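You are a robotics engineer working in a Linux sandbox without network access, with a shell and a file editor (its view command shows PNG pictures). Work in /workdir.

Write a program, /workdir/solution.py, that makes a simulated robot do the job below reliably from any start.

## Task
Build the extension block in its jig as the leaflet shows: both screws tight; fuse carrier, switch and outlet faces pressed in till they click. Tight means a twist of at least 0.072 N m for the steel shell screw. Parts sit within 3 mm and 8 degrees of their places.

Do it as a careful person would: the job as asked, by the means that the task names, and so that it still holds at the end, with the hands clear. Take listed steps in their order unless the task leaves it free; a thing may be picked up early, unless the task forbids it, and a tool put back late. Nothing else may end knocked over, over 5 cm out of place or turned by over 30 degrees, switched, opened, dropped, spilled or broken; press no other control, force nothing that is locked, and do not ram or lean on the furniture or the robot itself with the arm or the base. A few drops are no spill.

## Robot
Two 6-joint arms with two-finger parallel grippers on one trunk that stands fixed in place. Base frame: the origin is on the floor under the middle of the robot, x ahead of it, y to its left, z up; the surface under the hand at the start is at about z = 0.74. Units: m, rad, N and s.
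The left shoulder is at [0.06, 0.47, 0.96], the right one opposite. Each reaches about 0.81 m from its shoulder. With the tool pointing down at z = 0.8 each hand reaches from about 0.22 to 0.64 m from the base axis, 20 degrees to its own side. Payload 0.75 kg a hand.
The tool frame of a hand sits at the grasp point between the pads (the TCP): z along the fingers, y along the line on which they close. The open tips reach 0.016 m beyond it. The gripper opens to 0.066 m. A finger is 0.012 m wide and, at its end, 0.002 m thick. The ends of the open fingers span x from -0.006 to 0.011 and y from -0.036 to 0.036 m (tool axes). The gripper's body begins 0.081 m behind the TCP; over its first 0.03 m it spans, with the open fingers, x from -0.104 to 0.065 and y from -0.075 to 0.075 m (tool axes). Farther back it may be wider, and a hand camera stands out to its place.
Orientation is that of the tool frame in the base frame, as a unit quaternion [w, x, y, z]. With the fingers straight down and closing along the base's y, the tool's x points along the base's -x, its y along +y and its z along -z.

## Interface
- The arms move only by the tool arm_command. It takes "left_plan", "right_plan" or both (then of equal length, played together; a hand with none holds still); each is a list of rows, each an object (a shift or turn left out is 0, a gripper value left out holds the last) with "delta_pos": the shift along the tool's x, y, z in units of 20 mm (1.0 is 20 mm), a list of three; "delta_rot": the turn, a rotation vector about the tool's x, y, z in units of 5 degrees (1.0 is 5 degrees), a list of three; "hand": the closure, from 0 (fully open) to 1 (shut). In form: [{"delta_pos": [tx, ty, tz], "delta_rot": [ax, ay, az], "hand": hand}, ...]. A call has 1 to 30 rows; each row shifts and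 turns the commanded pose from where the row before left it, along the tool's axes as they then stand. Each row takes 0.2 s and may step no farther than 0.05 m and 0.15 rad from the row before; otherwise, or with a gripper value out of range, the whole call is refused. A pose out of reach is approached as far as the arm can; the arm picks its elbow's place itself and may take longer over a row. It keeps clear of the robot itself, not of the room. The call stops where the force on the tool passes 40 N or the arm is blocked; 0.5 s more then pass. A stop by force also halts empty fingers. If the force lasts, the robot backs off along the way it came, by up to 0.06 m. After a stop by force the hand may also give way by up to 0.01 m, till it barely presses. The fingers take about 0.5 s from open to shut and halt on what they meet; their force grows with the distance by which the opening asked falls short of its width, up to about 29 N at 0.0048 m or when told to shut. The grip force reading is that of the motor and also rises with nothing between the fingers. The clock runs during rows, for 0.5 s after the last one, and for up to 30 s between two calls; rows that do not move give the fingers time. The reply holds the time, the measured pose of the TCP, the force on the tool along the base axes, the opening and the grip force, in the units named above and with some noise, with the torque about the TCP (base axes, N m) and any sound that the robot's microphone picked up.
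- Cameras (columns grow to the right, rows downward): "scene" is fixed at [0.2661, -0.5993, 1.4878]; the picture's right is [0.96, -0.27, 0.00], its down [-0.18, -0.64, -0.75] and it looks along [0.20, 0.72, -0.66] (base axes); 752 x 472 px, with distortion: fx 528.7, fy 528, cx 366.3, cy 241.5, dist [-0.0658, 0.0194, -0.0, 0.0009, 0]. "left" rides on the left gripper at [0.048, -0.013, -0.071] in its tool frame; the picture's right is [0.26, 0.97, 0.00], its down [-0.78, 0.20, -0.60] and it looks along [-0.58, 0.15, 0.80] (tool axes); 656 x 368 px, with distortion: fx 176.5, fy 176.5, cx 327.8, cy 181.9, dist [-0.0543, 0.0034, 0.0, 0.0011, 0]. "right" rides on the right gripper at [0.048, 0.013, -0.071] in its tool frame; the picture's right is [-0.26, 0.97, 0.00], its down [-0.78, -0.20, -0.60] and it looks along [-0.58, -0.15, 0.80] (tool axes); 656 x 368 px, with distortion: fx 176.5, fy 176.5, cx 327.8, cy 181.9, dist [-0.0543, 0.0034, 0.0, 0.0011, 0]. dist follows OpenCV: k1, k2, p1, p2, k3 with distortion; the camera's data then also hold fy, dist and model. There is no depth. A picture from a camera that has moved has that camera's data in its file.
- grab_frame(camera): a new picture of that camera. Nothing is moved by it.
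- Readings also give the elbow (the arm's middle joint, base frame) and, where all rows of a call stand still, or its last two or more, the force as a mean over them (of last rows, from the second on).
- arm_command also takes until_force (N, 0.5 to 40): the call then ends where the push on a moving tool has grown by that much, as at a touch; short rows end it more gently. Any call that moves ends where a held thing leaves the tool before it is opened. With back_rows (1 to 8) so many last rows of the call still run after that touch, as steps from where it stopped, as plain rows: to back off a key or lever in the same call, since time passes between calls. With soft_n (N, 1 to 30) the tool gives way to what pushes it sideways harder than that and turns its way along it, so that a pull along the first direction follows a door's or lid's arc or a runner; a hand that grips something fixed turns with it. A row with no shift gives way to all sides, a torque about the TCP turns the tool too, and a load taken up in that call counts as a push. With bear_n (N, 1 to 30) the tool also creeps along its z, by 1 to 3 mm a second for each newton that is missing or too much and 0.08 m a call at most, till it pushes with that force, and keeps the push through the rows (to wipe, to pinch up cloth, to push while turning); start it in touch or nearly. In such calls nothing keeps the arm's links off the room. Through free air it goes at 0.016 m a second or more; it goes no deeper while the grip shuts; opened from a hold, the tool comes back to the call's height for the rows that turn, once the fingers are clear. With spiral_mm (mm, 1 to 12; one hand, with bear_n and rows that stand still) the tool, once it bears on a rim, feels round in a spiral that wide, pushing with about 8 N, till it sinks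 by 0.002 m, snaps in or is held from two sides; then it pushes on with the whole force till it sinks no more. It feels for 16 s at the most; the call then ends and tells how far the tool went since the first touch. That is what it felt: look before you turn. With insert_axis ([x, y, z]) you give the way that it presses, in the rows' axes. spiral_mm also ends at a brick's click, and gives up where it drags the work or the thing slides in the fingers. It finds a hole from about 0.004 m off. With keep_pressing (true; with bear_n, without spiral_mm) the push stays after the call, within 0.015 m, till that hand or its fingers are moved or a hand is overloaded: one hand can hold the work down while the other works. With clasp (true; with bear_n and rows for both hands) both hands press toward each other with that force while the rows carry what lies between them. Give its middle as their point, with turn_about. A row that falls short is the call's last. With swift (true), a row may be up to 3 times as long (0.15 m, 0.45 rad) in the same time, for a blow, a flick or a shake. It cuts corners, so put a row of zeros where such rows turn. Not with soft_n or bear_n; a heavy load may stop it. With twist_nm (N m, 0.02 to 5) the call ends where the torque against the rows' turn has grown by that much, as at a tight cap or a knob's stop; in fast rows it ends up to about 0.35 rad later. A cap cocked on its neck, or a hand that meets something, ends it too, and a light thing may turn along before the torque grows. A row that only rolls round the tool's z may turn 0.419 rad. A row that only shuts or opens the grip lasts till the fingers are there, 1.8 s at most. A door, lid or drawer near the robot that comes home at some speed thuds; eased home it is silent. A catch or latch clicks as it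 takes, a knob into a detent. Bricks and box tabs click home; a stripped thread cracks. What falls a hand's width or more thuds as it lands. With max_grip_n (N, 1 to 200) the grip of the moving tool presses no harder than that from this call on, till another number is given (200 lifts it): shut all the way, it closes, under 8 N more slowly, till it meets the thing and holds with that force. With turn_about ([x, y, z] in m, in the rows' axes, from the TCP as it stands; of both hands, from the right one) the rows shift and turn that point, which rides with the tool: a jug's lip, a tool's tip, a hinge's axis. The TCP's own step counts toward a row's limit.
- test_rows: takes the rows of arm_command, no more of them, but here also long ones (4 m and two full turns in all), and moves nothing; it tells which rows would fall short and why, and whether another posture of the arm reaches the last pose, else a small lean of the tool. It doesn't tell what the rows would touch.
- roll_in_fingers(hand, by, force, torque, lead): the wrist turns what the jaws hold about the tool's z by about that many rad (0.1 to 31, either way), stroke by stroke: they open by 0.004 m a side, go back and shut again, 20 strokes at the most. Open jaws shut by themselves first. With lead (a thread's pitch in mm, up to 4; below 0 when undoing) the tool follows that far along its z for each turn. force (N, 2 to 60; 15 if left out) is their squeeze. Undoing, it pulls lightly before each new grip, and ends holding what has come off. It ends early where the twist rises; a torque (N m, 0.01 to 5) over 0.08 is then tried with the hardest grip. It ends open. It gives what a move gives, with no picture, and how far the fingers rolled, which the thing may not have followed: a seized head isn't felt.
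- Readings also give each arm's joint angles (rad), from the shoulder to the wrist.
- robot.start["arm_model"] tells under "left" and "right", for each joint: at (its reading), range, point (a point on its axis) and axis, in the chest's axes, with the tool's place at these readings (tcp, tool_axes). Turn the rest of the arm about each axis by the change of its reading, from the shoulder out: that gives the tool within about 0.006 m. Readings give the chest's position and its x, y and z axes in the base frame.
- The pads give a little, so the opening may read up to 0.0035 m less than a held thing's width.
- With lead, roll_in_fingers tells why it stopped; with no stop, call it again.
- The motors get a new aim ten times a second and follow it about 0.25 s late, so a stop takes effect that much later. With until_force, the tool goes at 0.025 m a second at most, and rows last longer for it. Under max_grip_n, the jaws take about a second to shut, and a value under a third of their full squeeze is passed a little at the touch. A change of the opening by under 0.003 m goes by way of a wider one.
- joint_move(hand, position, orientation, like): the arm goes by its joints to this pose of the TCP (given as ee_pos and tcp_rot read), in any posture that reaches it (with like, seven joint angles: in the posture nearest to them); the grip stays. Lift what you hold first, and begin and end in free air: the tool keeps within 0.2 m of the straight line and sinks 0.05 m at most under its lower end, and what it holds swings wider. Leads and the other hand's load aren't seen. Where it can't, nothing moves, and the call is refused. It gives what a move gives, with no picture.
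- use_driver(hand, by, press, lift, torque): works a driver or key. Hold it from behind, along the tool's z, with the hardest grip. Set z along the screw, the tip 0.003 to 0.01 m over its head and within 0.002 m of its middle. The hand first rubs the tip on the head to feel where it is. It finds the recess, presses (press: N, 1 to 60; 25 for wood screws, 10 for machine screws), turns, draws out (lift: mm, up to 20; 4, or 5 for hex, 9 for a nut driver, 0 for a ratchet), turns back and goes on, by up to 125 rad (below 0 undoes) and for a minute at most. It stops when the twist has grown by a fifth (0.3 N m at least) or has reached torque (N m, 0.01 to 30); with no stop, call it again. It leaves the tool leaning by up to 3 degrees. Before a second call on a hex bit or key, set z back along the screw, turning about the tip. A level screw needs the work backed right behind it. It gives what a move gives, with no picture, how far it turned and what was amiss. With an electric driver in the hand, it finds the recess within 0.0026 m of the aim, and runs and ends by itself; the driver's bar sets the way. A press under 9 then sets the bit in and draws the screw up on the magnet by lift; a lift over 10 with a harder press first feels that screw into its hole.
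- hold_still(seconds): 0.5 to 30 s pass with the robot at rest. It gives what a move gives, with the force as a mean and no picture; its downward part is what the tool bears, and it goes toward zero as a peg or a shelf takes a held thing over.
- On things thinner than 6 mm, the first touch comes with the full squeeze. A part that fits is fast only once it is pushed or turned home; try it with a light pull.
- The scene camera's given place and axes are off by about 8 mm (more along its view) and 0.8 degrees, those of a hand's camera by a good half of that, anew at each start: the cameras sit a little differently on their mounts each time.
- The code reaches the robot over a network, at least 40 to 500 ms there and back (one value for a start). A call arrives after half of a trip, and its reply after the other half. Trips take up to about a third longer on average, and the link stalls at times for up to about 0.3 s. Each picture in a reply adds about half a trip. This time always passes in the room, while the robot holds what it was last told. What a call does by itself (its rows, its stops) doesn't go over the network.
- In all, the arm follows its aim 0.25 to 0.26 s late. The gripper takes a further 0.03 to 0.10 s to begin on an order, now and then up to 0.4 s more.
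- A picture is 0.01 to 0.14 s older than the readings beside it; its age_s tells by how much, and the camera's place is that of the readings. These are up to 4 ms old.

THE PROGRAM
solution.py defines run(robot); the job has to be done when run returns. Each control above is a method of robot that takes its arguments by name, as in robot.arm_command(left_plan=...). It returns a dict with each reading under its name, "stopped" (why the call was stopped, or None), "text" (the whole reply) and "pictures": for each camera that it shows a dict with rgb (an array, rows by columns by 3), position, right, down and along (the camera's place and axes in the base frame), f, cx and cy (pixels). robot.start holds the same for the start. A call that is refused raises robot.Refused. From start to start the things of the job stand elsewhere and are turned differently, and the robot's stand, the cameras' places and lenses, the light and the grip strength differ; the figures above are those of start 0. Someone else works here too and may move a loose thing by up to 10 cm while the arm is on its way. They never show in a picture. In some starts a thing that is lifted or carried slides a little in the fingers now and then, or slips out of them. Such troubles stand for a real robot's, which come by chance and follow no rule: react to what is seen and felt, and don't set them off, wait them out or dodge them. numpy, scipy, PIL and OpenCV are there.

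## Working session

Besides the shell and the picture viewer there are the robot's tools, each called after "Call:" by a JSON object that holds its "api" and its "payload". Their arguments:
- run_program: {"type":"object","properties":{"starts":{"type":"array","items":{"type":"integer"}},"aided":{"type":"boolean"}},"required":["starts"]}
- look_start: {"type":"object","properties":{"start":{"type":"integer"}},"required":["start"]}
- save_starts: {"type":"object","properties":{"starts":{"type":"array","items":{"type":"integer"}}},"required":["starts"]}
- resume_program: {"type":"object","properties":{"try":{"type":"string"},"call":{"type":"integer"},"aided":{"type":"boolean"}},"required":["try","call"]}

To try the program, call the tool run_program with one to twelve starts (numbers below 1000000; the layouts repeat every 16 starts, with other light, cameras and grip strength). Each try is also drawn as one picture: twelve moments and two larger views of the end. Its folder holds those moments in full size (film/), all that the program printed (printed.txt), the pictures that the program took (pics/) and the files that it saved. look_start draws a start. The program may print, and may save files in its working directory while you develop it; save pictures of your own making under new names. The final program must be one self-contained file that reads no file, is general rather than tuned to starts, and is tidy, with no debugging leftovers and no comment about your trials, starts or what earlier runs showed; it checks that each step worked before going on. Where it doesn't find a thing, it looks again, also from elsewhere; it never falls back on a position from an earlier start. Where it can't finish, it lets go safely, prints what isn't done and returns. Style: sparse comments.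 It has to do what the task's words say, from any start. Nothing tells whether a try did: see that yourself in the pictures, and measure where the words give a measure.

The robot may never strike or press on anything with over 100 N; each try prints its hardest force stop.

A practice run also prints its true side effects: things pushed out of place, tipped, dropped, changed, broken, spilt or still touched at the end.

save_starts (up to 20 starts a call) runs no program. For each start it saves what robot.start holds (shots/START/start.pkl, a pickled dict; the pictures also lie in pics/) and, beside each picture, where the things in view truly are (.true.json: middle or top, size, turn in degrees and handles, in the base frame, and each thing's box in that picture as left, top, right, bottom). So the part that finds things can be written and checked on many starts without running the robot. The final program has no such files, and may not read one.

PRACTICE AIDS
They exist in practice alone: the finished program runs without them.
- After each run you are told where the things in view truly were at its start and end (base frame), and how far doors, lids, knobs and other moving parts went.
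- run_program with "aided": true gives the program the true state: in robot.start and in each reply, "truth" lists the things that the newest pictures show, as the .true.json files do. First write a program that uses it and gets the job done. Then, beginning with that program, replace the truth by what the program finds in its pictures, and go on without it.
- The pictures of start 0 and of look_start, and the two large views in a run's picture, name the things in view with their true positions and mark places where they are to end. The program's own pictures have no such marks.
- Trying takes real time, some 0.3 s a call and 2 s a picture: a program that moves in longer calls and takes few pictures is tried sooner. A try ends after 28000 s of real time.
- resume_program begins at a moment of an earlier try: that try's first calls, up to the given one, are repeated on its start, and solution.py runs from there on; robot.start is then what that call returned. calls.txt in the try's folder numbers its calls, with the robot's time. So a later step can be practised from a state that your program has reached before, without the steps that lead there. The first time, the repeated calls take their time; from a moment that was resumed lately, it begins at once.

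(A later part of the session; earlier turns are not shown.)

```bash
cd /workdir; cat src/15_parts.py src/20_vision.py
```

```text
def along_x(points, z):
    return points[:, [2, 1, 0]] + [0, 0, z]


def ring(y, radius, z):
    points = lathe((radius, z), sides=10) + [0, y, 0]
    return list(zip(points, np.roll(points, 1, 0)))


class Kind:
    """A sort of part. Its frame has the origin under its middle and the jig's axes when it is in place.

    holds: (point, closing axis, width); the first is the one to assemble with.
    bites: how far the fingertips may reach past that point.
    depth: how far the part sinks into its seat; catch: how much of that is left when it meets its snap or thread.
    patch: a box on the part and its colours, which tell its top from its bottom.
    """

    def __init__(self, name, colours, shape, seats, depth, holds, bites, catch=0, twins=2, patch=None, holes=()):
        self.name, self.colours, self.shape, self.seats, self.patch = name, colours, shape, seats, patch
        self.depth, self.catch = depth * MM, catch * MM
        self.low, self.high = shape.corners.min(0), shape.corners.max(0)
        self.middle, self.size = (self.low + self.high) / 2, norm(self.high - self.low)
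        self.skin = fill(*zip(self.low, self.high), .012)
        inner = RANDOM.uniform(self.low, self.high, (600, 3))
        self.inner = inner[shape.holds(inner)][:70] - self.middle
        margin = .003 + .02 * self.size
        self.outer = fill(*zip(self.low - margin, self.high + margin), margin + .1 * self.size) - self.middle
        self.outer = np.vstack([self.outer] + [np.array(hole) * MM - self.middle for hole in holes])
        self.twins = [at(yaw=2 * np.pi * k / twins) for k in range(twins)]
        self.grips = []
        for (point, axis, width), angle, flip, bite in itertools.product(holds, np.arange(-180, 180, 7.5) * DEG,
                                                                         (0, np.pi), bites):
            R = rot(axis * angle) @ downward(flip + np.pi / 2 * axis[0])
            self.grips.append(Record(T=pose(R, (point + R @ [-3.4, 0, bite - 16]) * MM), width=width * MM,
                                     shallow=bites[0] - bite, main=axis is holds[0][1]))


STRIP = Kind('contact strip', ['brass'],
             Shape([box(0, 0, 96, 2.1, 0, 12.6)] + [box(x, 0, 8, 4, 11.6, 18.6) for x in (-34, 0, 34)]),
             [at(STRIP_X, y, FLOOR) for y in (STRIP_Y, -STRIP_Y)], 6.6, [((0, 0, 14), Y, 4)], (6, 3, 0))
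SWITCH = Kind('switch', ['black', 'red'], Shape([box(0, 0, 19.6, 25.6, .2, 27.6), box(0, 0, 14.8, 20.3, 27.6, 31.5)]),
              [at(SWITCH_X, 0, FLOOR)], 7, [((0, 0, 19), Y, 26), ((0, 0, 19), X, 20)], (8, 5, 2, -1), catch=4.4,
              patch=(box(0, 0, 16, 22, 28, 33), ['red']))
FUSE = Kind('fuse carrier', ['blue'], Shape([box(0, 0, 11.7, 27.6, .2, 29.8)], marks=outline(0, 0, 2.4, 16.5, 29.8)),
            [at(FUSE_X, 0, FLOOR)], 7, [((0, 0, 20), Y, 28), ((0, 0, 20), X, 12)], (9, 5, 2, -1), catch=4.4,
            patch=(box(0, 0, 14, 19, 11, 13), ['brass', 'wood', 'bench', 'grey', 'white', 'black']))
SLEEVE = Kind('cord sleeve', ['grey'],
              Shape([box(0, 0, 13.8, 17.5, .2, 19.6), along_x(lathe((6.7, 7), (4.1, 24.1)), 11.7)]),
              [at(SLEEVE_X, 0, FLOOR)], 4.4, [((0, 0, 13), Y, 18), ((8.5, 0, 11.7), X, 31)], (6, 3, 0, -2), twins=1)
UPPER = Kind('upper shell', ['white'],
             Shape([slab(220, 56, 6, 0, 13.8)],
                   [slab(214, 50, 3, 0, 11.4)] + [box(x, 0, 26, 34, 11, 14) for x in FACE_X]
                   + [box(FUSE_X, 0, 13.4, 29.4, 11, 14), box(SWITCH_X, 0, 21.4, 27.6, 11, 14)]
                   + [lathe((2.5, 11), (2.5, 14), x=x) for x in SCREW_X], step=2),
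             [at(0, 0, RIM)], 4.5, [((x, 0, 8), Y, 56) for x in (3, -22, 28)], (5, 2), twins=1,
             holes=[(x + a, b, 12) for x in FACE_X + (SWITCH_X,) for a in (-5, 0, 5) for b in (-8, -3, 3, 8)])
SCREW = Kind('screw', ['steel'], Shape([lathe((4.5, 16.2), (4.5, 19.4)), lathe((2.1, 0), (2.1, 16.2))], step=1),
             [at(x, 0, LID - 16) for x in SCREW_X], 16, [((0, 0, 18), Y, 9)], (4, 2), catch=8, twins=12)
FACE = Kind('outlet face', ['pink'], Shape([slab(31, 38.8, 3, 6.8, 11.8), box(0, 0, 25, 33, 0, 6.8)],
                                           marks=ring(9.5, 2.4, 11.8) + ring(-9.5, 2.4, 11.8)),
            [at(x, 0, LID - 7) for x in FACE_X], 7, [((0, 0, 9.5), Y, 39), ((0, 0, 9.5), X, 31)], (4, 1.5), catch=4)
KINDS = STRIP, SWITCH, FUSE, SLEEVE, UPPER, SCREW, FACE


class Part:
    def __init__(self, kind, T):
        self.kind, self.T, self.seat, self.held = kind, T, None, False

    @property
    def centre(self):
        return apply(self.T, self.kind.middle)

    def block(self):
        return around(self.T, self.kind.shape.corners / MM, 'part')

    def solids(self):
        return [apply(self.T, solid * MM) for solid in self.kind.shape.solids]


# ---------------------------------------------------------------- pictures

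class View:
    """One picture with the camera's pose T; range is how far (level, mm) each pixel sees, 0 on the fingers."""

    def __init__(self, picture, T):
        self.rgb, self.T = picture['rgb'], T
        self.K = np.array([[picture['f'], 0, picture['cx']], [0, picture['fy'], picture['cy']], [0, 0, 1]])
        self.dist = np.array(picture['dist'], float)
        self.range = np.full(self.rgb.shape[:2], 9999, np.int16)
        self.cache = {}

    def project(self, points):
        c = (np.asarray(points) - self.T[:3, 3]) @ self.T[:3, :3]
        depth = np.maximum(c[..., 2], .3 * norm(c))
        x, y = c[..., 0] / depth, c[..., 1] / depth
        r = x * x + y * y
        k1, k2, p1, p2, k3 = self.dist
        g = 1 + r * (k1 + r * (k2 + r * k3))
        return np.stack([self.K[0, 0] * (x * g + 2 * p1 * x * y + p2 * (r + 2 * x * x)) + self.K[0, 2],
                         self.K[1, 1] * (y * g + p1 * (r + 2 * y * y) + 2 * p2 * x * y) + self.K[1, 2]], -1)

    def rays(self, pixels):
        flat = cv2.undistortPointsIter(np.array(pixels, float).reshape(-1, 1, 2), self.K, self.dist, None, None,
                                       (3, 20, 1e-7)).reshape(-1, 2)
        return unit(np.c_[flat, np.ones(len(flat))] @ self.T[:3, :3].T)

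    def sees(self, points, uv=None):
        offset = np.asarray(points) - self.T[:3, 3]
        uv = self.project(points) if uv is None else uv
        (u, v), (rows, columns) = np.moveaxis(uv, -1, 0), self.range.shape
        inside = (u > 3) & (u < columns - 4) & (v > 3) & (v < rows - 4) & (offset @ self.T[:3, 2] > .33 * norm(offset))
        reach = self.range[((v + .5) * inside).astype(int), ((u + .5) * inside).astype(int)]
        return inside & (np.hypot(offset[..., 0], offset[..., 1]) < reach * MM)

    def channel(self, name):
        if name not in self.cache:
            self.cache[name] = CHANNELS[name](self).astype(np.float32)
        return self.cache[name]

    def gradient(self, name, blur):
        if (name, blur) not in self.cache:
            image = cv2.GaussianBlur(self.channel(name), (0, 0), blur)
            self.cache[name, blur] = [np.atleast_3d(g) * blur for g in np.gradient(image, axis=(1, 0))]
        return self.cache[name, blur]


def greenness(view):
    rgb = cv2.GaussianBlur(view.rgb.astype(np.float32), (0, 0), .8)
    return np.clip((rgb[..., 1] - rgb[..., 0]) / (rgb[..., 1] + rgb[..., 0] + 20), -.1, .12) * 2


CHANNELS = {
    'colour': lambda view: np.sqrt(view.rgb / np.float32(255) + .02),
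    'log': lambda view: np.log(view.rgb.mean(2) + 60),
    'green': greenness,
}


def sample(image, uv, how=cv2.INTER_CUBIC):
    uv = uv.astype(np.float32)
    return cv2.remap(image, uv[..., 0], uv[..., 1], how, borderMode=cv2.BORDER_REPLICATE)


def edge_peaks(image, uv, normal, span, polarity):
    """Offsets and strengths of the edges met along each normal; a known polarity damps the others."""
    steps = np.arange(-span - 1, span + 1.01, .5)
    line = uv[:, None] + steps[None, :, None] * normal[:, None]
    along = normal[:, None, ::-1] * [1, -1]
    profile = np.atleast_3d(sum(sample(image, line + k * along) for k in (-1, 0, 1)) / 3)
    change = profile[:, 2:] - profile[:, :-2]
    g = np.sqrt((change ** 2).mean(2)) * np.where(change.mean(2) * polarity[:, None] < 0, .15, 1)
    before, middle, after = g[:, :-2], g[:, 1:-1], g[:, 2:]
    peak = (middle >= before) & (middle > after)
    return steps[2:-2] + peak * .25 * (after - before) / np.maximum(2 * middle - after - before, 1e-6), middle * peak


def edge_terms(view, T, edges, span, channel, polar):
    """For each edge sample: how the pose moves it in the picture, the peaks near it, and its weight."""
    points = apply(T, edges.points)
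    uv = view.project(points)
    slope = np.stack([view.project(points + 1e-5 * axis) - uv for axis in (X, Y, Z)], 1) * 1e5
    along = np.einsum('nk,nkj->nj', edges.spans @ T[:3, :3].T, slope)
    normal = unit(along[:, ::-1] * [1, -1])
    push = np.einsum('nkj,nj->nk', slope, normal)
    sign = np.where((push * (edges.side @ T[:3, :3].T)).sum(1) < 0, -1, 1)[:, None]
    offsets, strengths = edge_peaks(view.channel(channel), uv, normal * sign, span, edges.shade * polar)
    return np.c_[push, np.cross(points - T[:3, 3], push)] * sign, offsets, strengths, np.minimum(norm(along) / 3, 1)


def pull_to_edges(terms, span, prior, moved):
    """The step that best takes the samples to their peaks, its certainty, and each sample's support."""
    J, offsets, strengths, length = (np.concatenate(part) for part in zip(*terms))
    appeal = strengths ** 2.5 / (strengths ** 2 + .03 ** 2)
    step = np.zeros(len(prior))
    for scale in np.geomspace(span * .7, max(.4, span * .25), 6):
        pull = appeal * np.exp(-.5 * ((offsets - (J @ step)[:, None]) / scale) ** 2)
        total = pull.sum(1)
        support = length * total / (total + .08)
        weighted = J * (support / (3 * scale ** 2))[:, None]
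        info = weighted.T @ J
        step = np.linalg.solve(info + prior, weighted.T @ ((pull * offsets).sum(1) / (total + 1e-9)) - prior @ moved)
    return step, Record(info=info, score=support.sum() / length.sum(), count=length.sum())


def certainty(spread, axes=np.eye(3)):
    """spread: a pose's doubt in mm and degrees along the axes."""
    frame = np.kron(np.eye(2), axes)
    return frame @ np.diag(1 / (np.array(spread) * np.repeat([MM, DEG], 3)) ** 2) @ frame.T


def fit(shape, T, views, spread, spans=(5, 3, 2, 1.5), axes=np.eye(3), channel='colour', polar=False):
    """Moves the shape onto the pictures' edges."""
    start, result = T, Record(T=T, score=0, info=np.zeros((6, 6)), count=0)
    for k, span in enumerate(spans):
        if k % 3 == 0:
            seen = [(view, edges) for view in views for edges in [shape.edges(T, view)] if len(edges.points) > 5]
        if seen:
            terms = [edge_terms(view, T, edges, span, channel, polar) for view, edges in seen]
            step, result = pull_to_edges(terms, span, certainty(spread, axes), gap(start, T))
            result.T = T = nudged(T, step)
    return result


def lattice(reach, step):
    return np.array(list(itertools.product(*[np.arange(-(r // step), r // step + 1) * step for r in reach]))) * MM


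def edge_match(shape, T, views, shifts, blur=1., channel='colour', polar=False, most=120):
    """How well the shape's edges lie on the pictures' edges, for each of the shifts."""
    total, weight = np.zeros(len(shifts)), 1e-9
    for view in views:
        edges = shape.edges(T, view)
        if len(edges.points) < 6:
            continue
        few = slice(None, None, 1 + len(edges.points) // most)
        points = apply(T, edges.points[few])
        uv = view.project(points)
        along = view.project(points + edges.spans[few] @ T[:3, :3].T) - uv
        length = norm(along) * few.step
        normal = unit(along[:, ::-1] * [1, -1])
        aside = view.project(points + .1 * MM * unit(edges.side[few]) @ T[:3, :3].T) - uv
        nx, ny = (normal * np.sign((aside * normal).sum(1))[:, None]).T[..., None].astype(np.float32)
        moved = view.project((points + shifts[:, None]).astype(np.float32))
        gx, gy = (np.atleast_3d(sample(g, moved, cv2.INTER_LINEAR)) for g in view.gradient(channel, blur))
        across, aslant = gx * nx + gy * ny, gx * ny - gy * nx
        strength = np.maximum(np.sqrt((across ** 2).mean(2)) - np.sqrt((aslant ** 2).mean(2)), 0)
        if polar:
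            strength *= across.mean(2) * edges.shade[few] >= 0
        total += strength / (strength + .015) @ length
        weight += length.sum()
    return total / weight


class FingerOutline:
    def __init__(self, width):
        rows = [np.c_[np.linspace(a, b, n), np.tile(np.r_[unit(b - a) * 4, np.cross(Y, unit(b - a)) * turn], (n, 1))]
                for sign in (-1, 1) for *ends, n, turn in FINGER_LINES for a, b in [on_finger(ends, sign, width)]]
        self.rows = np.vstack(rows) * MM

    def edges(self, T, view):
        rows = self.rows[view.sees(apply(T, self.rows[:, :3]))]
        return Record(points=rows[:, :3], spans=rows[:, 3:6], side=rows[:, 6:], shade=np.ones(len(rows)))


def find_mount(views, width):
    """Where the camera truly sits on the hand, from the fingers' outline; the views hold its given place."""
    fingers, shifts = FingerOutline(width), lattice((13, 13, 13), 1.5)
    match = edge_match(fingers, np.eye(4), views, shifts, 2., 'log', True) - (norm(shifts) / .08) ** 2
    found = fit(fingers, pose(p=shifts[match.argmax()]), views, (3, 3, 3, .3, .3, .3), (6, 4, 3, 2, 2), channel='log',
                polar=True)
    return inv(found.T) @ views[0].T, found.score


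def hand_mask(view, mount, width):
    fingers = Shape([on_finger(solid, sign, width) for sign in (-1, 1) for solid in FINGER], step=100)
    rows, columns = view.range.shape
    pixels = np.mgrid[1.5:rows:4, 1.5:columns:4][::-1].reshape(2, -1).T
    hit = fingers.cast(mount[:3, 3], view.rays(pixels) @ view.T[:3, :3] @ mount[:3, :3].T)[0] < 9
    soft = cv2.resize(hit.reshape(rows // 4, columns // 4).astype(np.float32), (columns, rows))
    return (cv2.GaussianBlur(soft, (0, 0), 2.5) < .1) * np.int16(9999)
```

```bash
cd /workdir; cat src/30_room.py src/40_arm.py src/50_survey.py
```

```text
# ---------------------------------------------------------------- what the arms must keep clear of

def finger_points():
    points = []
    for back in (0, 3, 7, 12, 18, 26, 36, 48, 62, 78):
        slope = min(back, 72)
        points += list(fill((-1.3 - .36 * slope, 8.3 + .26 * slope), (.1 * slope, min(2.4 + .44 * slope, 26)),
                            (16 - back, 16 - back), 5 + back / 4))
    return np.array(points)


FINGER_POINTS = finger_points()
HAND_POINTS = np.vstack([fill((-26, 26), (-62, 62), (-100, -84), 18), fill((30, 60), (-22, 22), (-100, -76), 16),
                         fill((-104, -62), (-19, 19), (-125, -96), 14), fill((-60, 28), (-26, 26), (-150, -105), 24)])


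@functools.lru_cache(200)
def hand_points(width):
    return np.vstack([on_finger(FINGER_POINTS, sign, width) for sign in (-1, 1)] + [HAND_POINTS]) * MM


def block(frame, x, y, z, radius=0, name=''):
    """A box given by its ranges in the frame (mm), grown by the radius."""
    low, high = np.array([x, y, z], float).T
    return Record(T=frame @ pose(p=(low + high) / 2 * MM), half=(high - low) / 2 * MM, radius=radius * MM, name=name)


def around(frame, points, name=''):
    return block(frame, *zip(points.min(0), points.max(0)), name=name)


def driver(frame, x, y):
    return [block(frame, (x, x), (y, y), (122, 196), 17, 'driver'), block(frame, (x, x), (y, y), (58, 120), 4, 'driver'),
            around(frame, box(x, y, 30, 30, 0, 58), 'driver')]


TALL = ('bench', 'leaflet', 'driver')


class Obstacles:
    def __init__(self, blocks):
        self.blocks, self.nearby = blocks, {}
        self.R = np.hstack([b.T[:3, :3] for b in blocks]).astype(np.float32)
        self.origin = np.hstack([b.T[:3, 3] @ b.T[:3, :3] for b in blocks]).astype(np.float32)
        self.half = np.hstack([b.half for b in blocks]).astype(np.float32)
        self.radius = np.array([b.radius for b in blocks], np.float32)

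    def near(self, point, reach):
        key = tuple((point / .04).round())
        if key not in self.nearby:
            close = self.distances(np.array([key]) * .04)[0] < reach
            self.nearby[key] = Obstacles([b for b, keep in zip(self.blocks, close) if keep or b.name in TALL])
        return self.nearby[key]

    def distances(self, points):
        """From each point to each block; below zero inside."""
        d = (np.abs(points.astype(np.float32) @ self.R - self.origin) - self.half).reshape(len(points), -1, 3)
        outside = np.maximum(d, 0)
        inside = np.minimum(np.maximum(np.maximum(d[..., 0], d[..., 1]), d[..., 2]), 0)
        return np.sqrt(np.einsum('nbk,nbk->nb', outside, outside)) + inside - self.radius

    def arm_clearance(self, side, q, points):
        T, elbow, wrist, _ = chain(side, q)
        links = np.vstack([np.linspace(elbow, wrist, 13), np.linspace(wrist, wrist + .06 * T[:3, 2], 4)])
        return min(self.distances(apply(T, points)).min(), self.distances(links).min() - .033)

    def hide(self, eye, points):
        """Whether a block stands between the eye and each point."""
        steps = np.linspace(.12, .9, 14)[:, None, None]
        between = (points + (eye - points) * steps).reshape(-1, 3)
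        return (self.distances(between).min(1) < 0).reshape(len(steps), -1).any(0)


# ---------------------------------------------------------------- one arm

class Trouble(Exception):
    """A step did not work out; the caller looks again and retries."""


OPEN = .066
STIFFNESS = np.array([65, 200, 200, 40, 200, 13])
PARKED = {side: pose(downward(np.pi), [.27, sign * .47, 1.09]) for side, sign in (('left', 1), ('right', -1))}


def quaternion_pose(position, q):
    w, v = q[0], np.array(q[1:], float)
    return pose(rot(unit(v) * 2 * np.arctan2(norm(v), w)), position)


def camera_pose(picture):
    u, _, vt = np.linalg.svd(np.array([picture['right'], picture['down'], picture['along']]).T)
    return pose(u @ vt, picture['position'])


def between(A, B, step, turn=.08):
    """Poses on the straight way from A to B, without A."""
    way = gap(A, B)
    n = int(max(1, np.ceil(norm(way[:3]) / step), np.ceil(norm(way[3:]) / turn)))
    return [nudged(A, way * k / n) for k in range(1, n + 1)]


class Arm:
    """Poses are true ones: the readings plus the joint offsets that the calibration finds."""

    def __init__(self, robot, side):
        self.robot, self.side = robot, side
        self.offset = np.zeros(6)
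        self.read(robot.start)
        self.aim, self.goal = self.read_pose, self.q
        self.heading = self.slack = self.lag = np.zeros(6)
        self.opening, self.load = OPEN, None
        self.picture = robot.start['pictures'][side]
        self.given_mount = inv(self.read_pose) @ camera_pose(self.picture)
        self.mount = self.seen_mount = self.given_mount
        self.masks, self.mat_colour = {}, None

    def read(self, reply):
        self.reply = reply
        self.read_pose = quaternion_pose(reply[self.side + '_ee_pos'], reply[self.side + '_tcp_rot'])
        self.width = reply[self.side + '_gripper_width']

    @property
    def q(self):
        return inverse(self.side, self.read_pose) + self.offset

    @property
    def T(self):
        return forward(self.side, self.q)

    def points(self):
        return hand_points(self.opening) if self.load is None else np.vstack([hand_points(self.opening), self.load])

    def friction(self, q):
        """How far each joint's command has to lead it."""
        reach = np.hypot(*(chain(self.side, q)[2] - SHOULDER[self.side])[:2])
        band = .003 + .02 * reach
        return np.array([0, -band, .006, 0, -.006, 0]) + self.heading * [.0046, band, .007, .0035, .003, .005]

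    def send(self, aims, hand=None, **options):
        """Plays commanded poses; returns why the arm stopped early, if it did."""
        steps, self.heard = [], ''
        for T in aims:
            steps += between(steps[-1] if steps else self.aim, T, .047, .145)
        for first in range(0, len(steps), 30):
            rows = []
            for T in steps[first:first + 30]:
                move, self.aim = inv(self.aim) @ T, T
                rows.append({'delta_pos': (move[:3, 3] / .02).tolist(), 'delta_rot': (rotvec(move) / (5 * DEG)).tolist()})
                if hand is not None:
                    rows[-1]['hand'] = float(hand)
            self.read(self.robot.arm_command(**{self.side + '_plan': rows}, **options))
            self.heard += self.reply['text']
            if self.reply['stopped']:
                self.aim, self.goal = self.read_pose, self.q
                return self.reply['stopped']

    def play(self, path, opening=None, force=(0, 0, 0), **options):
        """Follows joint positions, leading each joint by its friction and by the force to be exerted."""
        aims = []
        for q, push in zip(path, np.broadcast_to(force, (len(path), 3))):
            self.slack = np.clip(self.slack + (q - self.goal) / 5e-4, -1, 1)
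            self.heading, self.goal = np.where(np.abs(self.slack) == 1, self.slack, self.heading), q
            lead = jacobian(self.side, q, forward(self.side, q)[:3, 3])[:3].T @ push / STIFFNESS
            aims.append(forward(self.side, q - self.offset + self.friction(q) + self.lag + lead))
        if opening is not None:
            self.opening = opening
        return self.send(aims, None if opening is None else 1 - opening / OPEN, **options)

    def move(self, *poses, step=.012, **options):
        return self.play(self.line(*poses, step=step), **options)

    def stay(self, rows, **options):
        return self.play([self.goal] * rows, **options)

    def trim(self):
        """Learns from how far the free arm has missed its goal, and goes on from where it is."""
        self.lag = np.clip(self.lag + (self.goal - self.q) * [0, .8, .6, .6, .6, .6], -.02, .02)
        self.goal = self.q

    def line(self, *poses, step=.012, start=None):
        path, T = [], forward(self.side, self.goal) if start is None else start
        for goal in poses:
            path += [inverse(self.side, P) for P in between(T, goal, step)]
            T = goal
        return path

    def sweep(self, q0, q1, step=.012):
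        """The straight way in joint space, without its start."""
        probes = [forward(self.side, q) for q in np.linspace(q0, q1, 5)]
        steps = np.array([gap(a, b) for a, b in zip(probes, probes[1:])])
        n = int(np.ceil(4 * max(norm(steps[:, :3]).max(), norm(steps[:, 3:]).max() * .15, 1e-6) / step))
        return np.linspace(q0, q1, n + 1)[1:]

    def raised(self, q, height):
        T = forward(self.side, q)
        T[2, 3] = max(T[2, 3], height)
        inward = unit((SHOULDER[self.side] - T[:3, 3]) * [1, 1, 0])
        for pull in np.arange(0, .2, .01):
            if inverse(self.side, shifted(T, inward * pull))[2] > .6:
                break
        return np.clip(inverse(self.side, shifted(T, inward * pull)), LOWEST, HIGHEST)

    def route(self, goal, obstacles, margin):
        """Joint positions between which the straight ways to the goal are free, or None."""
        points, start = self.points(), self.goal
        ends = [(obstacles.arm_clearance(self.side, q, points), forward(self.side, q)[:3, 3]) for q in (start, goal)]

        def free(q):
            tip = forward(self.side, q)[:3, 3]
            need = min(margin, *(clearance - .002 + .1 * norm(tip - end) for clearance, end in ends))
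            return obstacles.arm_clearance(self.side, q, points) > need

        def clear(*way):
            return all(free(q) for a, b in zip(way, way[1:]) for path in [self.sweep(a, b)]
                       for k in (2, 0, 1, 3) for q in path[k::4])

        low = max(end[2] for _, end in ends)
        for via in [[]] + [[self.raised(start, z), self.raised(goal, z)] for z in (low + .025, .88, .94, 1.02) if z > low]:
            if clear(start, *via, goal):
                return [start, *via, goal]
        trees = [[start]], [[goal]]
        for k in range(500):
            own, other = trees[k % 2], trees[1 - k % 2]
            way = own[RANDOM.integers(len(own))]
            step = (RANDOM.normal(size=6) + [0, 0, 1, 0, 0, 0]) * [.04, .04, .04, .2, .2, .4] * RANDOM.uniform(.2, 1.3)
            q = inverse(self.side, nudged(forward(self.side, way[-1]), step))
            if allowed(q) and norm(q - way[-1]) < 1.5 and clear(way[-1], q):
                own.append(way + [q])
                rest = min(other, key=lambda end: norm(end[-1] - q) - 5 * forward(self.side, end[-1])[2, 3])
                if clear(q, rest[-1]):
                    way = (own[-1] + rest[::-1])[::1 - 2 * (k % 2)]
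                    for i in range(len(way) - 2, 0, -1):
                        if clear(way[i - 1], way[i + 1]):
                            del way[i]
                    return way

    def paced(self, way, obstacles):
        """One joint position for each row; slow where there is little room."""
        points, rows = self.points(), []
        for a, b in zip(way, way[1:]):
            path = np.vstack([a, self.sweep(a, b)])
            poses = [forward(self.side, q) for q in path]
            steps = np.array([gap(P, Q) for P, Q in zip(poses, poses[1:])])
            speed = np.clip([.7 * obstacles.arm_clearance(self.side, q, points) for q in path[1:]], .012, .036)
            time = np.r_[0, np.cumsum(np.maximum(norm(steps[:, :3]), norm(steps[:, 3:]) * .27) / speed + 1e-6)]
            ticks = np.linspace(0, time[-1], int(time[-1]) + 2)[1:]
            rows += [a + (b - a) * share for share in np.interp(ticks, time, np.linspace(0, 1, len(time)))] + [b]
        return rows

    def look(self):
        self.picture = self.robot.grab_frame(camera=self.side)['pictures'][self.side]
        return self.view()

    def view(self):
        view = View(self.picture, np.eye(4))
        view.arm, view.width = self, self.width
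        view.read_q = inverse(self.side, camera_pose(self.picture) @ inv(self.given_mount))
        self.locate(view)
        key = round(self.width / MM)
        if key not in self.masks:
            self.masks[key] = hand_mask(view, self.seen_mount, key * MM)
        view.range = self.masks[key]
        return view

    def locate(self, view):
        view.tool = forward(self.side, view.read_q + self.offset)
        view.T = view.tool @ self.mount

    def find_camera(self, pictures):
        self.seen_mount, score = find_mount([View(p, self.given_mount) for p in pictures], self.width)
        self.mount, self.masks = self.seen_mount, {}
        return score


# ---------------------------------------------------------------- finding the board, calibrating, looking around

USUAL_JIG = at(550, 20, 752, -90 * DEG)
AREA = ((-320, 320), (-285, 190))
DOUBT = np.r_[np.tile([.025] * 3 + [.06] * 3 + [.0006] * 3 + [.004] * 3, 2), .1, .1, .002, .1]


def find_mat(view):
    """The jig's pose from one picture, without more than a rough idea of where it stands."""
    cell = 8
    xs, ys = np.arange(-520, 521, cell), np.arange(-380, 301, cell)
    ground = np.stack([*np.meshgrid(xs, ys), np.zeros((len(ys), len(xs)))], -1) * MM
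    fits = []
    for yaw in np.arange(-12, 13, 4) * DEG:
        frame = USUAL_JIG @ at(yaw=yaw)
        points = apply(frame, ground)
        green = np.where(sample(view.channel('green'), view.project(points)) > .06, 1., -1.) * view.sees(points)
        inner, outer = (cv2.boxFilter(green, -1, ((MAT[2] + rim) // cell | 1, (MAT[3] + rim) // cell | 1), normalize=False)
                        for rim in (0, 80))
        score = (3 * inner - 2 * outer) - 1e3 * (norm(ground - [0, MAT[1] * MM, 0]) > .2)
        row, column = np.unravel_index(score.argmax(), score.shape)
        fits.append((score.max(), frame @ at(xs[column], ys[row] - MAT[1])))
    results = []
    for _, T in sorted(fits, key=lambda f: -f[0])[:3]:
        results.append(fit(MAT_SHAPE, T, [view], (25, 25, 15, 4, 4, 4), (24, 18, 12, 8, 5, 3), channel='green', polar=True))
    return max(results, key=lambda r: r.score)


class Survey:
    """Keeps the arms calibrated against the board and plans where to look from."""

    def __init__(self, robot):
        self.arms = {side: Arm(robot, side) for side in SHOULDER}
        self.jig = self.home = USUAL_JIG
        self.views, self.solution = [], np.zeros(len(DOUBT))

    def furniture(self, sunk=0):
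        home, jig = self.home, self.jig
        leaflet = home @ pose(rot(-X * 30 * DEG), np.array([0, 128, -BOARD_THICKNESS]) * MM)
        return ([block(home, (-900, 900), (-300, 500), (-100, -BOARD_THICKNESS - sunk), name='bench'),
                 block(leaflet, (-245, 245), (0, 30), (0, 300), name='leaflet'),
                 block(leaflet, (250, 830), (-10, 30), (0, 300), name='leaflet'),
                 block(leaflet, (-800, -320), (-20, 30), (0, 300), name='leaflet'),
                 block(home, (312, 850), (-170, 80), (-12, 0), name='neighbour'),
                 block(home, (350, 850), (-170, 80), (0, 40), name='neighbour'),
                 block(home, (-770, -330), (-150, 50), (-12, 0), name='neighbour'),
                 block(home, (-770, -348), (-150, 50), (0, 42), name='neighbour'),
                 around(jig, box(*BOARD, -20, -sunk), 'board')]
                + driver(home, 334, 24) + driver(jig, 237, -107)
                + [around(jig, solid, 'fixture') for solid in STOPS + FIXTURES[:2]])

    def obstacles(self):
        return Obstacles(self.furniture() + [block(self.jig, (-300, 330), (-280, 130), (0, 35))])

    def go(self, arm, goal, opening=None, margin=.02):
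        for other in self.arms.values():
            if other is not arm and norm(other.T[:3, 3] - PARKED[other.side][:3, 3]) > .05:
                self.travel(other, inverse(other.side, PARKED[other.side]), None, margin)
        self.travel(arm, goal, opening, margin)

    def travel(self, arm, goal, opening, margin):
        obstacles = self.obstacles()
        way = arm.route(goal, obstacles, margin)
        if way is None:
            raise Trouble('no free way')
        arm.lag = np.zeros(6)
        if arm.play(arm.paced(way, obstacles), opening):
            raise Trouble('the arm was stopped on its way')

    def adopt(self, x):
        """x: joint offsets, camera mounts and the jig's pose, each in units of its doubt."""
        self.solution, x = x, x * DOUBT
        for arm, own in zip(self.arms.values(), x[:24].reshape(2, 12)):
            arm.goal = arm.goal - arm.offset + own[:6]
            arm.offset, arm.mount = own[:6], nudged(arm.seen_mount, own[6:], .016 * Z)
        self.jig = self.home = nudged(USUAL_JIG, np.r_[x[24:27], 0, 0, x[27]])
        for view in self.views:
            view.arm.locate(view)

    def slopes(self):
        """How the jig moves, as each view has it, with the calibration's unknowns."""
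        x, jig, cameras, columns = self.solution, self.jig, [view.T for view in self.views], []
        for change in np.eye(len(x)) * .01:
            self.adopt(x + change)
            columns.append([gap(jig, T @ inv(view.T) @ self.jig) * 100 for T, view in zip(cameras, self.views)])
        self.adopt(x)
        return np.transpose(columns, (1, 2, 0))

    def calibrate(self, spans, shell=True):
        """Brings the mat's and the lower shell's edges into place in all views at once."""
        slopes = self.slopes()
        for span in spans:
            terms = []
            for view, slope in zip(self.views, slopes):
                for shape, channel in [(MAT_SHAPE, 'green')] + [(LOWER, 'colour')] * (shell and span < 7):
                    edges = shape.edges(self.jig, view)
                    if len(edges.points) > 5:
                        J, *rest = edge_terms(view, self.jig, edges, span, channel, True)
                        terms.append((J @ slope, *rest))
            self.adopt(self.solution + pull_to_edges(terms, span, np.eye(len(DOUBT)) * 4, self.solution)[0])

    def start_from(self, view, jig):
        """Makes the calibration agree with the jig as the newest view shows it."""
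        seen, weight = inv(view.T) @ jig, certainty((1, 1, 1, .5, .5, .5))
        for _ in range(3):
            slopes = self.slopes()
            info = np.eye(len(DOUBT)) + sum(slope.T @ weight @ slope for slope in slopes)
            pull = slopes[-1].T @ weight @ gap(self.jig, view.T @ seen)
            self.adopt(self.solution + np.linalg.solve(info, pull - self.solution))

    def first_look(self, arm):
        sign = np.sign(SHOULDER[arm.side][1])
        for x, y, z, yaw, pitch in ((.44, .13, 1.05, 0, -25), (.4, .05, 1.08, 0, -35), (.36, .15, 1.08, 180, 0),
                                    (.45, .2, 1.08, -40, -30)):
            goal = inverse(arm.side, pose(downward(sign * yaw * DEG, pitch * DEG), [x, sign * y, z]))
            self.go(arm, goal, OPEN)
            pictures = [arm.picture]
            arm.look()
            arm.find_camera(pictures + [arm.picture])
            view = arm.view()
            found = find_mat(view)
            if found.score > .5:
                self.views.append(view)
                self.start_from(view, found.T)
                return self.calibrate((6, 4, 3))
        raise Trouble('the work board was not found')

    def sight(self, arm, q, points, obstacles):
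        """Pixels per millimetre with which the camera would show each point."""
        view = View(arm.picture, forward(arm.side, q) @ arm.mount)
        view.range = arm.masks[min(arm.masks, key=lambda key: abs(key * MM - arm.opening))]
        offset = view.T[:3, 3] - points
        sharp = view.K[0, 0] * MM / norm(offset) * np.sqrt(np.maximum(unit(offset)[:, 2], 0)) * view.sees(points)
        good = sharp > 0
        if good.any():
            sharp[good] *= ~obstacles.hide(view.T[:3, 3], points[good])
        return sharp

    def viewpoints(self, arm, targets, distances, count, margin):
        """Random free arm positions that have one of the targets in view."""
        obstacles, points, found = self.obstacles(), arm.points(), []
        for _ in range(40 * count):
            R = rot(level(RANDOM.uniform(0, 360) * DEG) * RANDOM.uniform(0, 38) * DEG)
            R = R @ downward(RANDOM.uniform(0, 360) * DEG)
            eye = arm.mount[:3, 3] + unit(Z + X * RANDOM.uniform(-.3, .1)) * RANDOM.uniform(*distances)
            q = inverse(arm.side, pose(R, targets[RANDOM.integers(len(targets))] - R @ eye))
            if allowed(q) and q[2] > .6 and q[4] > .5 and obstacles.arm_clearance(arm.side, q, points) > margin:
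                found.append(q)
                if len(found) == count:
                    break
        return found

    def scan(self):
        """Looks at the whole work area from several sides with both hands, calibrating on the way."""
        xs, ys = (np.arange(low + 20, high, 40) for low, high in AREA)
        cells = np.array([[x, y, 0] for x in xs for y in ys]) * MM
        best = np.zeros((2, len(cells)))
        for arm in self.arms['left'], self.arms['right']:
            self.first_look(arm)
            points = apply(self.jig, cells)
            mine = norm(points - SHOULDER[arm.side]) < norm(points - SHOULDER[arm.side] * [1, -1, 1]) + .03
            tall = Obstacles(driver(self.home, 334, 24) + driver(self.jig, 237, -107))
            options = self.viewpoints(arm, points[mine], (.16, .32), 150, .04)
            sights = np.minimum([self.sight(arm, q, points, tall) for q in options], .85) ** 2
            chosen = []
            for _ in range(7):
                worth = (np.maximum(sights, best[0]) + .6 * np.clip(sights, best[1], best[0])) @ (.2 + mine)
                worth[chosen] = 0
                chosen.append(worth.argmax())
                best = np.sort(np.vstack([best, sights[chosen[-1]]]), 0)[:0:-1]
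            left = [options[k] for k in chosen]
            for done in range(len(left)):
                q = left.pop(int(np.argmin([norm((q - arm.goal) * [3, 3, 2, 1, 1, 1]) for q in left])))
                try:
                    self.go(arm, q, margin=.035)
                except Trouble:
                    continue
                self.views.append(arm.look())
                self.calibrate((16, 10, 6) if done < 3 else (8, 4))
        self.calibrate((4, 3, 2, 1.5))
```

```bash
cd /workdir; cat src/55_finding.py src/70_board.py
```

```text
# ---------------------------------------------------------------- finding the parts

# Red over green, blue over green and brightness, as logarithms relative to the mat: their means and spreads.
COLOURS = {
    'mat': ((0, 0, 0), (.045, .035, .45)),
    'bench': ((.26, -.02, .35), (.035, .027, .25)),
    'wood': ((.42, -.27, .1), (.08, .07, .4)),
    'white': ((.23, .02, .72), (.035, .027, .17)),
    'grey': ((.21, .07, -.2), (.04, .035, .33)),
    'black': ((.17, .03, -1.1), (.09, .08, .3)),
    'red': ((1.2, -.05, -.5), (.3, .1, .5)),
    'blue': ((-.25, .45, -.1), (.17, .1, .5)),
    'pink': ((.44, .06, .45), (.06, .04, .35)),
    'brass': ((.33, -.65, -.6), (.1, .17, .5)),
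}


def tints(view):
    logs = cv2.GaussianBlur(np.log(view.rgb + np.float32(8)), (0, 0), .6)
    raw = cv2.transform(logs, np.array([[1, -1, 0], [0, -1, 1], [1 / 3] * 3]))
    few = raw[::3, ::3][view.range[::3, ::3] > 0]
    if view.arm.mat_colour is None:
        view.arm.mat_colour = np.median(few[(few[:, 0] < -.07) & (few[:, 1] < .05)], 0)
    mat = few[(np.abs(few - view.arm.mat_colour) < (.06, .06, .6)).all(1)]
    return raw - (np.median(mat, 0) if len(mat) > 300 else view.arm.mat_colour)


def spots(view, tint):
    """How much each pixel differs from nearly all of a ring around it, as a screw's do."""
    rows, columns = np.indices(view.range.shape, np.float32)
    drop = sum(k * w for k, w in zip(((columns - view.K[0, 2]) / view.K[0, 0], (rows - view.K[1, 2]) / view.K[1, 1], 1),
                                     -view.T[2, :3]))
    radius = np.clip(view.K[0, 0] * .0105 * drop / (view.T[2, 3] - USUAL_JIG[2, 3]), 3, 40).astype(np.float32)
    scaled = tint / np.float32([.1, .06, .17])
    differences = []
    for angle in np.arange(12) * 30 * DEG:
        other = cv2.remap(scaled, columns + radius * float(np.cos(angle)), rows + radius * float(np.sin(angle)),
                          cv2.INTER_LINEAR, borderMode=cv2.BORDER_REPLICATE)
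        differences.append(cv2.transform((other - scaled) ** 2, np.ones((1, 3))))
    third = np.partition(np.dstack(differences), 2)[..., 2]
    return third / (third + .7) / (1 + ((tint[..., 0] - .21) / .14) ** 4 + ((tint[..., 1] - .03) / .1) ** 4)


def chance(view, colours):
    """A picture of how likely each pixel has one of the colours, from 0 to 255."""
    if 'mat' not in view.cache:
        tint = tints(view)
        odds = {name: 1 / (1 + cv2.transform((tint - np.float32(mean)) ** 2, np.array([spread]) ** -2.) / 6) ** 4
                for name, (mean, spread) in COLOURS.items()}
        total = sum(odds.values()) + 1e-5
        view.cache.update({name: (255 * part / total).astype(np.uint8) for name, part in odds.items()})
    if colours == ['steel'] and 'steel' not in view.cache:
        view.cache['steel'] = (255 * spots(view, tints(view))).astype(np.uint8)
    return sum(view.cache[name] for name in colours)


def masked(view, solids, behind=False):
    """The view with the given convex solids blanked out, or only what lies behind them."""
    view = copy.copy(view)
    view.range = view.range.copy()
    for points in solids:
        offset = points - view.T[:3, 3]
        if (offset @ view.T[:3, 2] > .33 * norm(offset)).any():
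            hull, cover = cv2.convexHull(view.project(points).round().astype(np.int32)), np.zeros(view.range.shape, np.uint8)
            cv2.polylines(cv2.fillConvexPoly(cover, hull, 1), [hull], True, 1, 3)
            np.minimum(view.range, np.int16(behind * norm(offset.mean(0)[:2]) / MM), view.range, where=cover > 0)
    return view


def presence(kind, views, points):
    """How well the views agree that each point (an array of rows and columns) has the kind's colour."""
    total, weight = 0, 2.5
    for view in views:
        uv = view.project(points)
        near = view.sees(points, uv) * .32 / norm(points - view.T[:3, 3]) ** 2
        total = total + near * sample(chance(view, kind.colours), uv, cv2.INTER_LINEAR) / 255
        weight = weight + near
    return total / weight


def peaks(kind, image, cell):
    """Where a map of the kind's colour looks like the kind seen from above."""
    if kind is not UPPER:
        return cv2.GaussianBlur(image, (0, 0), .15 * kind.size / cell)
    best = 0
    for yaw in np.arange(0, 360, 6) * DEG:
        kernel = np.zeros((65, 65))
        for points, sign in (kind.inner, 1), (kind.outer, -1):
            index = (points @ rot(Z * yaw).T / cell).round().astype(int) + 32
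            np.add.at(kernel, (index[:, 1], index[:, 0]), sign / len(points))
        best = np.maximum(best, cv2.filter2D(cv2.GaussianBlur(image, (0, 0), .8), -1, kernel))
    return best


def agreement(kind, T, views):
    """How much more of the kind's colour lies within its outline than around it; likewise for its patch."""
    sums = np.zeros((4, 2))
    for view in views:
        ray = unit(apply(T, kind.middle) - view.T[:3, 3])
        u = unit(np.cross(ray, T[:3, np.argmax(kind.high - kind.low)] + 1e-3))
        axes = np.array([u, np.cross(ray, u)])
        flat = (kind.outer @ T[:3, :3].T) @ axes.T
        grid = np.stack(np.meshgrid(*np.linspace(flat.min(0), flat.max(0), 36).T), -1).reshape(-1, 2)
        points = apply(T, kind.middle) + grid @ axes
        points = points[view.sees(points)]
        if len(points) < 30:
            continue
        origin = apply(inv(T), view.T[:3, 3])
        rays = unit(apply(inv(T), points) - origin)
        depth = kind.shape.cast(origin, rays)[0]
        uv, weight = view.project(points)[None], norm(origin) ** -2
        groups = [(depth < 9, depth == 9, kind.colours)]
        if kind.patch:
            hits = (origin + rays * depth[:, None]) / MM
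            on = ((hits > kind.patch[0].min(0)) & (hits < kind.patch[0].max(0))).all(1)
            groups.append((on, ~on & (depth < 9), kind.patch[1]))
        for k, (inside, outside, colours) in enumerate(groups):
            values = sample(chance(view, colours), uv, cv2.INTER_LINEAR)[0] / 255
            sums[2 * k:2 * k + 2] += [[weight * values[where].sum(), weight * where.sum()] for where in (inside, outside)]
    means = sums[:, 0] / (sums[:, 1] + 1e-9)
    return means[0] - means[1], means[2] - means[3]


def inside_board(points):
    """How far each point (jig frame) lies within the board's outline."""
    return (np.array(BOARD[2:]) / 2 * MM - np.abs(points[..., :2] - np.array(BOARD[:2]) * MM)).min(-1)


def flat_poses(kind):
    if kind is SCREW:
        return [np.eye(3), rot(Y * 81.5 * DEG), rot(Y * np.pi)]
    sides = [rot(X * np.pi / 2), rot(Y * np.pi / 2)] + [rot(-X * np.pi / 2), rot(-Y * np.pi / 2)] * (kind is SLEEVE)
    return [np.eye(3), rot(X * np.pi)] + sides[:{FACE: 0, UPPER: 0, STRIP: 1}.get(kind, 4)]


class Finder(Survey):
    def __init__(self, robot):
        super().__init__(robot)
        self.parts = []

    def resting(self, kind, R, spots):
        """The heights of a part's middle at which it touches the board or the bench."""
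        rims = np.vstack([fill(*zip(solid.min(0), solid.max(0)), 14 if kind.size < .1 else 30) for solid in
                          kind.shape.solids]) * MM if kind is not SCREW else kind.shape.corners
        points = (rims - kind.middle) @ np.swapaxes(R, -1, -2) + (spots * [1, 1, 0])[..., None, :]
        ground = self.jig[2, 3] - BOARD_THICKNESS * MM * (inside_board(apply(inv(self.jig), points)) < .0025)
        return (ground - points[..., 2]).max(-1)

    def guesses(self, kind, views, spot, loose):
        """Poses near the spot that fill the space of the kind's colour, found by random climbing."""
        cell = np.clip(kind.size / 50, .0015, .004)
        reach = .62 * kind.size + .014
        low = np.r_[spot[:2] - reach, self.jig[2, 3] - .013]
        shape = (np.array([2 * reach, 2 * reach, .08 if loose else .058]) / cell).astype(int)
        cells = low + cell * np.moveaxis(np.indices(shape), 0, -1)
        volume = presence(kind, views, cells.reshape(shape[0], -1, 3)).reshape(shape)
        probes = np.vstack([kind.inner, kind.outer])
        weights = np.r_[np.full(len(kind.inner), 1 / len(kind.inner)), np.full(len(kind.outer), -1 / len(kind.outer))]

        def rate(R, p):
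            rest = self.resting(kind, R, p)
            p[..., 2] = np.maximum(p[..., 2], rest) if loose else rest
            index = np.clip((probes @ np.swapaxes(R, -1, -2) + (p - low)[..., None, :]) / cell + .5, 0, shape - 1)
            return volume[tuple(np.moveaxis(index.astype(int), -1, 0))] @ weights

        def turns(vectors):
            return Rotation.from_rotvec(vectors.reshape(-1, 3)).as_matrix().reshape(*vectors.shape, 3)

        flats = flat_poses(kind)
        tips = flats + [np.eye(3)] * 2 + flats[1:] * loose
        sector = np.tile(np.arange(4), len(tips))
        tilting = np.repeat(np.arange(len(tips)) >= len(flats), 4)
        lean = np.c_[tilting, tilting, 0 * tilting][:, None] * min(.45, .025 / kind.size)
        size = (len(sector), 70, 3)
        R = (turns(RANDOM.normal(size=size) * lean)
             @ turns(Z * (sector[:, None, None] + RANDOM.random(size)[..., :1]) * np.pi / 2) @ np.repeat(tips, 4, 0)[:, None])
        p = spot + RANDOM.normal(size=size) * (.003 + .06 * kind.size)
        for scale in np.geomspace(1, .1, 10):
            score = rate(R, p)
            pick = np.arange(len(R)), score.argmax(1)
            R, p, score = R[pick], p[pick], score[pick]
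            noise = RANDOM.normal(size=(2, len(R), 24, 3)) * scale * (np.arange(24) > 0)[:, None]
            found = sorted(zip(score, tilting, R, p), key=lambda entry: .03 * entry[1] - entry[0])
            R = turns(noise[0] * (lean * .5 + Z * min(.35, .03 / kind.size))) @ R[:, None]
            p = p[:, None] + noise[1] * (.003 + .03 * kind.size)
        poses = []
        for score, tilted, R, p in found:
            T = pose(R, p - R @ kind.middle)
            if score > max(.7 * found[0][0], .05) and not any(
                    norm(gap(T, other @ twin)[3:]) < .25 and flat != tilted for other, flat in poses for twin in kind.twins):
                poses.append((T, not tilted))
        return poses[:8]

    def weigh(self, kind, T, flat, views, spans=(3, 2, 1.5)):
        """Fits a guess to the edges and rates it."""
        found = fit(kind.shape, T, views, (3, 3, .6, .3, .3, 8) if flat else (3, 3, 2, 8, 8, 8), spans)
        found.colour, patch = agreement(kind, found.T, views)
        found.flat = flat
        found.worth = (found.score + .7 * found.colour + .3 * patch + .04 * flat + .02 * np.round(found.T[2, 2]))
        return found

    def identify(self, kind, views, spot, loose=False):
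        points = spot + lattice([kind.size * .4 / MM] * 2 + [0], kind.size * .4 / MM)
        sights = [view.sees(points).mean() ** 2 / norm(view.T[:3, 3] - spot) for view in views]
        views = [views[k] for k in np.argsort(sights)[::-1] if sights[k] > .1][:7]
        fits = [self.weigh(kind, T, flat, views[:4]) for T, flat in self.guesses(kind, views, spot, loose)] if views else []
        return max(fits, key=lambda found: found.worth, default=None)

    def screened(self, kind, views, others):
        """The views without what could be taken for the kind."""
        solids = [solid for part in others for solid in part.solids() if part.kind is kind or kind in (SLEEVE, SCREW)]
        if kind in (UPPER, SLEEVE, SCREW):
            solids += [apply(self.jig, solid * MM) for solid in (slab(220, 56, 6, 0, 18), box(-100, 0, 10, 10, 0, 27),
                                                                 box(79, 0, 10, 10, 0, 27))]
        tall = [apply(frame, solid * MM) for frame, x, y in ((self.jig, 237, -107), (self.home, 334, 24))
                for solid in (box(x, y, 30, 30, 0, 58), box(x, y, 32, 32, 108, 208))]
        return [masked(masked(view, solids), tall, True) for view in views]

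    def detect(self, kind, views, others, count, loose=False, margin=-12):
        """The likeliest parts of a kind in the views, the best first."""
        cell = 2 if kind is SCREW else 4
        xs, ys = (np.arange(low - margin, high + margin, cell) for low, high in AREA)
        ground = apply(self.home, np.stack([*np.meshgrid(xs, ys), np.zeros((len(ys), len(xs)))], -1) * MM)
        ground[..., 2] -= BOARD_THICKNESS * MM * (inside_board(apply(inv(self.jig), ground)) < 0)
        views, found = self.screened(kind, views, others), []
        heights = {SCREW: (.004, .017), UPPER: (.011, .022)}.get(kind, (.012,)) + (.025, .034) * loose
        layers = [peaks(kind, presence(kind, views, ground + Z * h), cell * MM) for h in heights]
        score, layer = np.max(layers, 0), np.argmax(layers, 0)
        walls = Obstacles([b for b in self.furniture() if b.name in ('leaflet', 'neighbour')])
        for _ in range(count + 10):
            peak = np.unravel_index(score.argmax(), score.shape)
            spot = ground[peak] + Z * heights[layer[peak]]
            if score[peak] < .05 or sum(f.worth > .95 for f in found) >= count or len(found) > count + 3:
                break
            score[norm(ground - ground[peak]) < .008 + .25 * kind.size] = 0
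            best = self.identify(kind, views, spot, loose) if walls.distances(spot[None]).min() > 0 else None
            if best:
                found.append(best)
                views = [masked(view, Part(kind, best.T).solids()) for view in views] if best.worth > .75 else views
                score[norm((ground - apply(best.T, kind.middle))[..., :2]) < .5 * kind.size * (best.worth > .75)] = 0
        return sorted(found, key=lambda f: -f.worth)


# ---------------------------------------------------------------- sliding the board

WORKING_JIG = at(460, 20, 752, -90 * DEG)
HANDLES = {'right': [((187, -33), 28)], 'left': [((-245, 0), 16), ((-245, 40), 16), ((-165, 0), 16)]}


class Board(Handling):
    def working_pose(self):
        """Where both screws can be reached from straight above; the neighbours limit the shift sideways."""
        x, y, z = self.home[:3, 3]
        y += np.clip(.02 - y, -.022, .035)
        while max(min(norm((np.array([x, y - s * MM, 0]) - shoulder)[:2]) for shoulder in SHOULDER.values())
                  for s in SCREW_X) > .58:
            x -= .002
        return pose(self.home[:3, :3], [x, y, z])

    def in_the_way(self, points, goal):
        return any(inside_board(apply(inv(T), points)).max() > -.008 for T in [self.jig] + between(self.jig, goal, .02))

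    def rides(self, part):
        local = inv(self.jig) @ part.T
        return (apply(local, part.kind.shape.corners)[:, 2].min() > -.003
                and inside_board(apply(local, part.kind.middle)) > (.025 if part.kind is UPPER else .006))

    def take_handle(self, arm, goal):
        obstacles = Obstacles([b for b in self.obstacles(sunk=3).blocks if b.name != 'fixture'])
        options = []
        for (point, width), yaw, pitch in itertools.product(HANDLES[arm.side], (0, np.pi), np.arange(-40, 41, 5) * DEG):
            R = downward(yaw, pitch)
            G = pose(R, (np.r_[point, 1 + 4.6 * abs(np.sin(pitch))] - R @ [3.4, 0, 16]) * MM)
            here, there = (self.ease(arm, jig @ G, width * MM, around_it) for jig, around_it in
                           ((self.jig, obstacles), (goal, Obstacles(driver(self.home, 334, 24)))))
            if here and there:
                options.append((here.cost + there.cost, here.opening, width * MM, G))
        if not options:
            raise Trouble('no way to take hold of the board')
        cost, opening, width, G = min(options, key=lambda option: option[0])
        T = self.jig @ G
        self.travel(arm, arm.raised(inverse(arm.side, T), T[2, 3] + .04), opening, .015)
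        self.lower(arm, T)
        arm.stay(5, opening=0)
        arm.opening = width
        note('handle', arm.side, cost, G[:3, 3] * 1e3, arm.width * 1e3, (gap(T, arm.T) * 1e3).round(1))  #D

    def slide(self, goal):
        """Both hands take the board by its fixtures and slide it."""
        arms, start = list(self.arms.values()), self.jig
        riders = [part for part in self.parts if self.rides(part)]
        for arm in arms:
            self.travel(arm, inverse(arm.side, PARKED[arm.side]), None, .02)
        for arm in arms:
            self.take_handle(arm, goal)
        holds = [inv(start) @ arm.T for arm in arms]
        forces = np.tile(unit(gap(start, goal)[:3]) * 4, (2, 1))
        for k, jig in enumerate(between(start, goal, .008) + [goal] * 6):
            misses = [gap(arm.T, jig @ hold)[:3] * [1, 1, 0] for arm, hold in zip(arms, holds)]
            if jig is goal and norm(misses).max() < .002:
                break
            for arm, hold, force in zip(arms, holds, forces):
                arm.move(jig @ hold, step=.003, force=force - 1.5 * Z)
            for arm, hold, force in zip(arms, holds, forces):
                force += gap(arm.T, jig @ hold)[:3] * [150, 150, 0]
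                force *= min(1, 14 / norm(force))
            note(' slide', *[(gap(arm.T, jig @ hold)[:3] * 1e3).round(1) for arm, hold in zip(arms, holds)], forces.round(1).tolist(), [a.reply[a.side + '_ft_force'] for a in arms], [a.reply['stopped'] for a in arms])  #D
        for arm in arms:
            arm.goal = arm.q
            arm.stay(2)
        for arm in arms:
            arm.stay(3, opening=arm.opening + .01)
            self.rise(arm, .04)
        self.jig = goal
        self.find_jig()
        for part in riders:
            part.T = self.jig @ inv(start) @ part.T

    def find_jig(self):
        views = []
        for arm in self.arms.values():
            sign = np.sign(SHOULDER[arm.side][1])
            T = self.jig @ pose(downward(np.pi / 2 + sign * np.pi / 2 * 0, 0), np.array([-sign * 100, -70, 150]) * MM)
            self.go(arm, arm.raised(inverse(arm.side, T), 0), OPEN)
            views.append(arm.look())
        T = fit(MAT_SHAPE, self.jig, views, (10, 10, .3, .1, .1, 3), (16, 10, 6, 3), channel='green', polar=True).T
        found = fit(LOWER, T, views, (2, 2, .3, .05, .05, 1), (4, 3, 2, 1.5), polar=True)
        note('jig', found.score, (gap(self.jig, found.T) * 1e3).round(1))  #D
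        self.jig = nudged(self.jig, gap(self.jig, found.T) * [1, 1, 0, 0, 0, 1])

    def bring_near(self):
        goal = self.working_pose()
        for part in sorted(self.parts, key=lambda part: part.kind is UPPER):
            if not self.rides(part) and self.in_the_way(apply(part.T, part.kind.skin), goal):
                planner = lambda: self.plan_rest(part, lambda points: self.in_the_way(points, goal))
                self.set_down(part, self.pick(part, planner))
        self.slide(goal)
```

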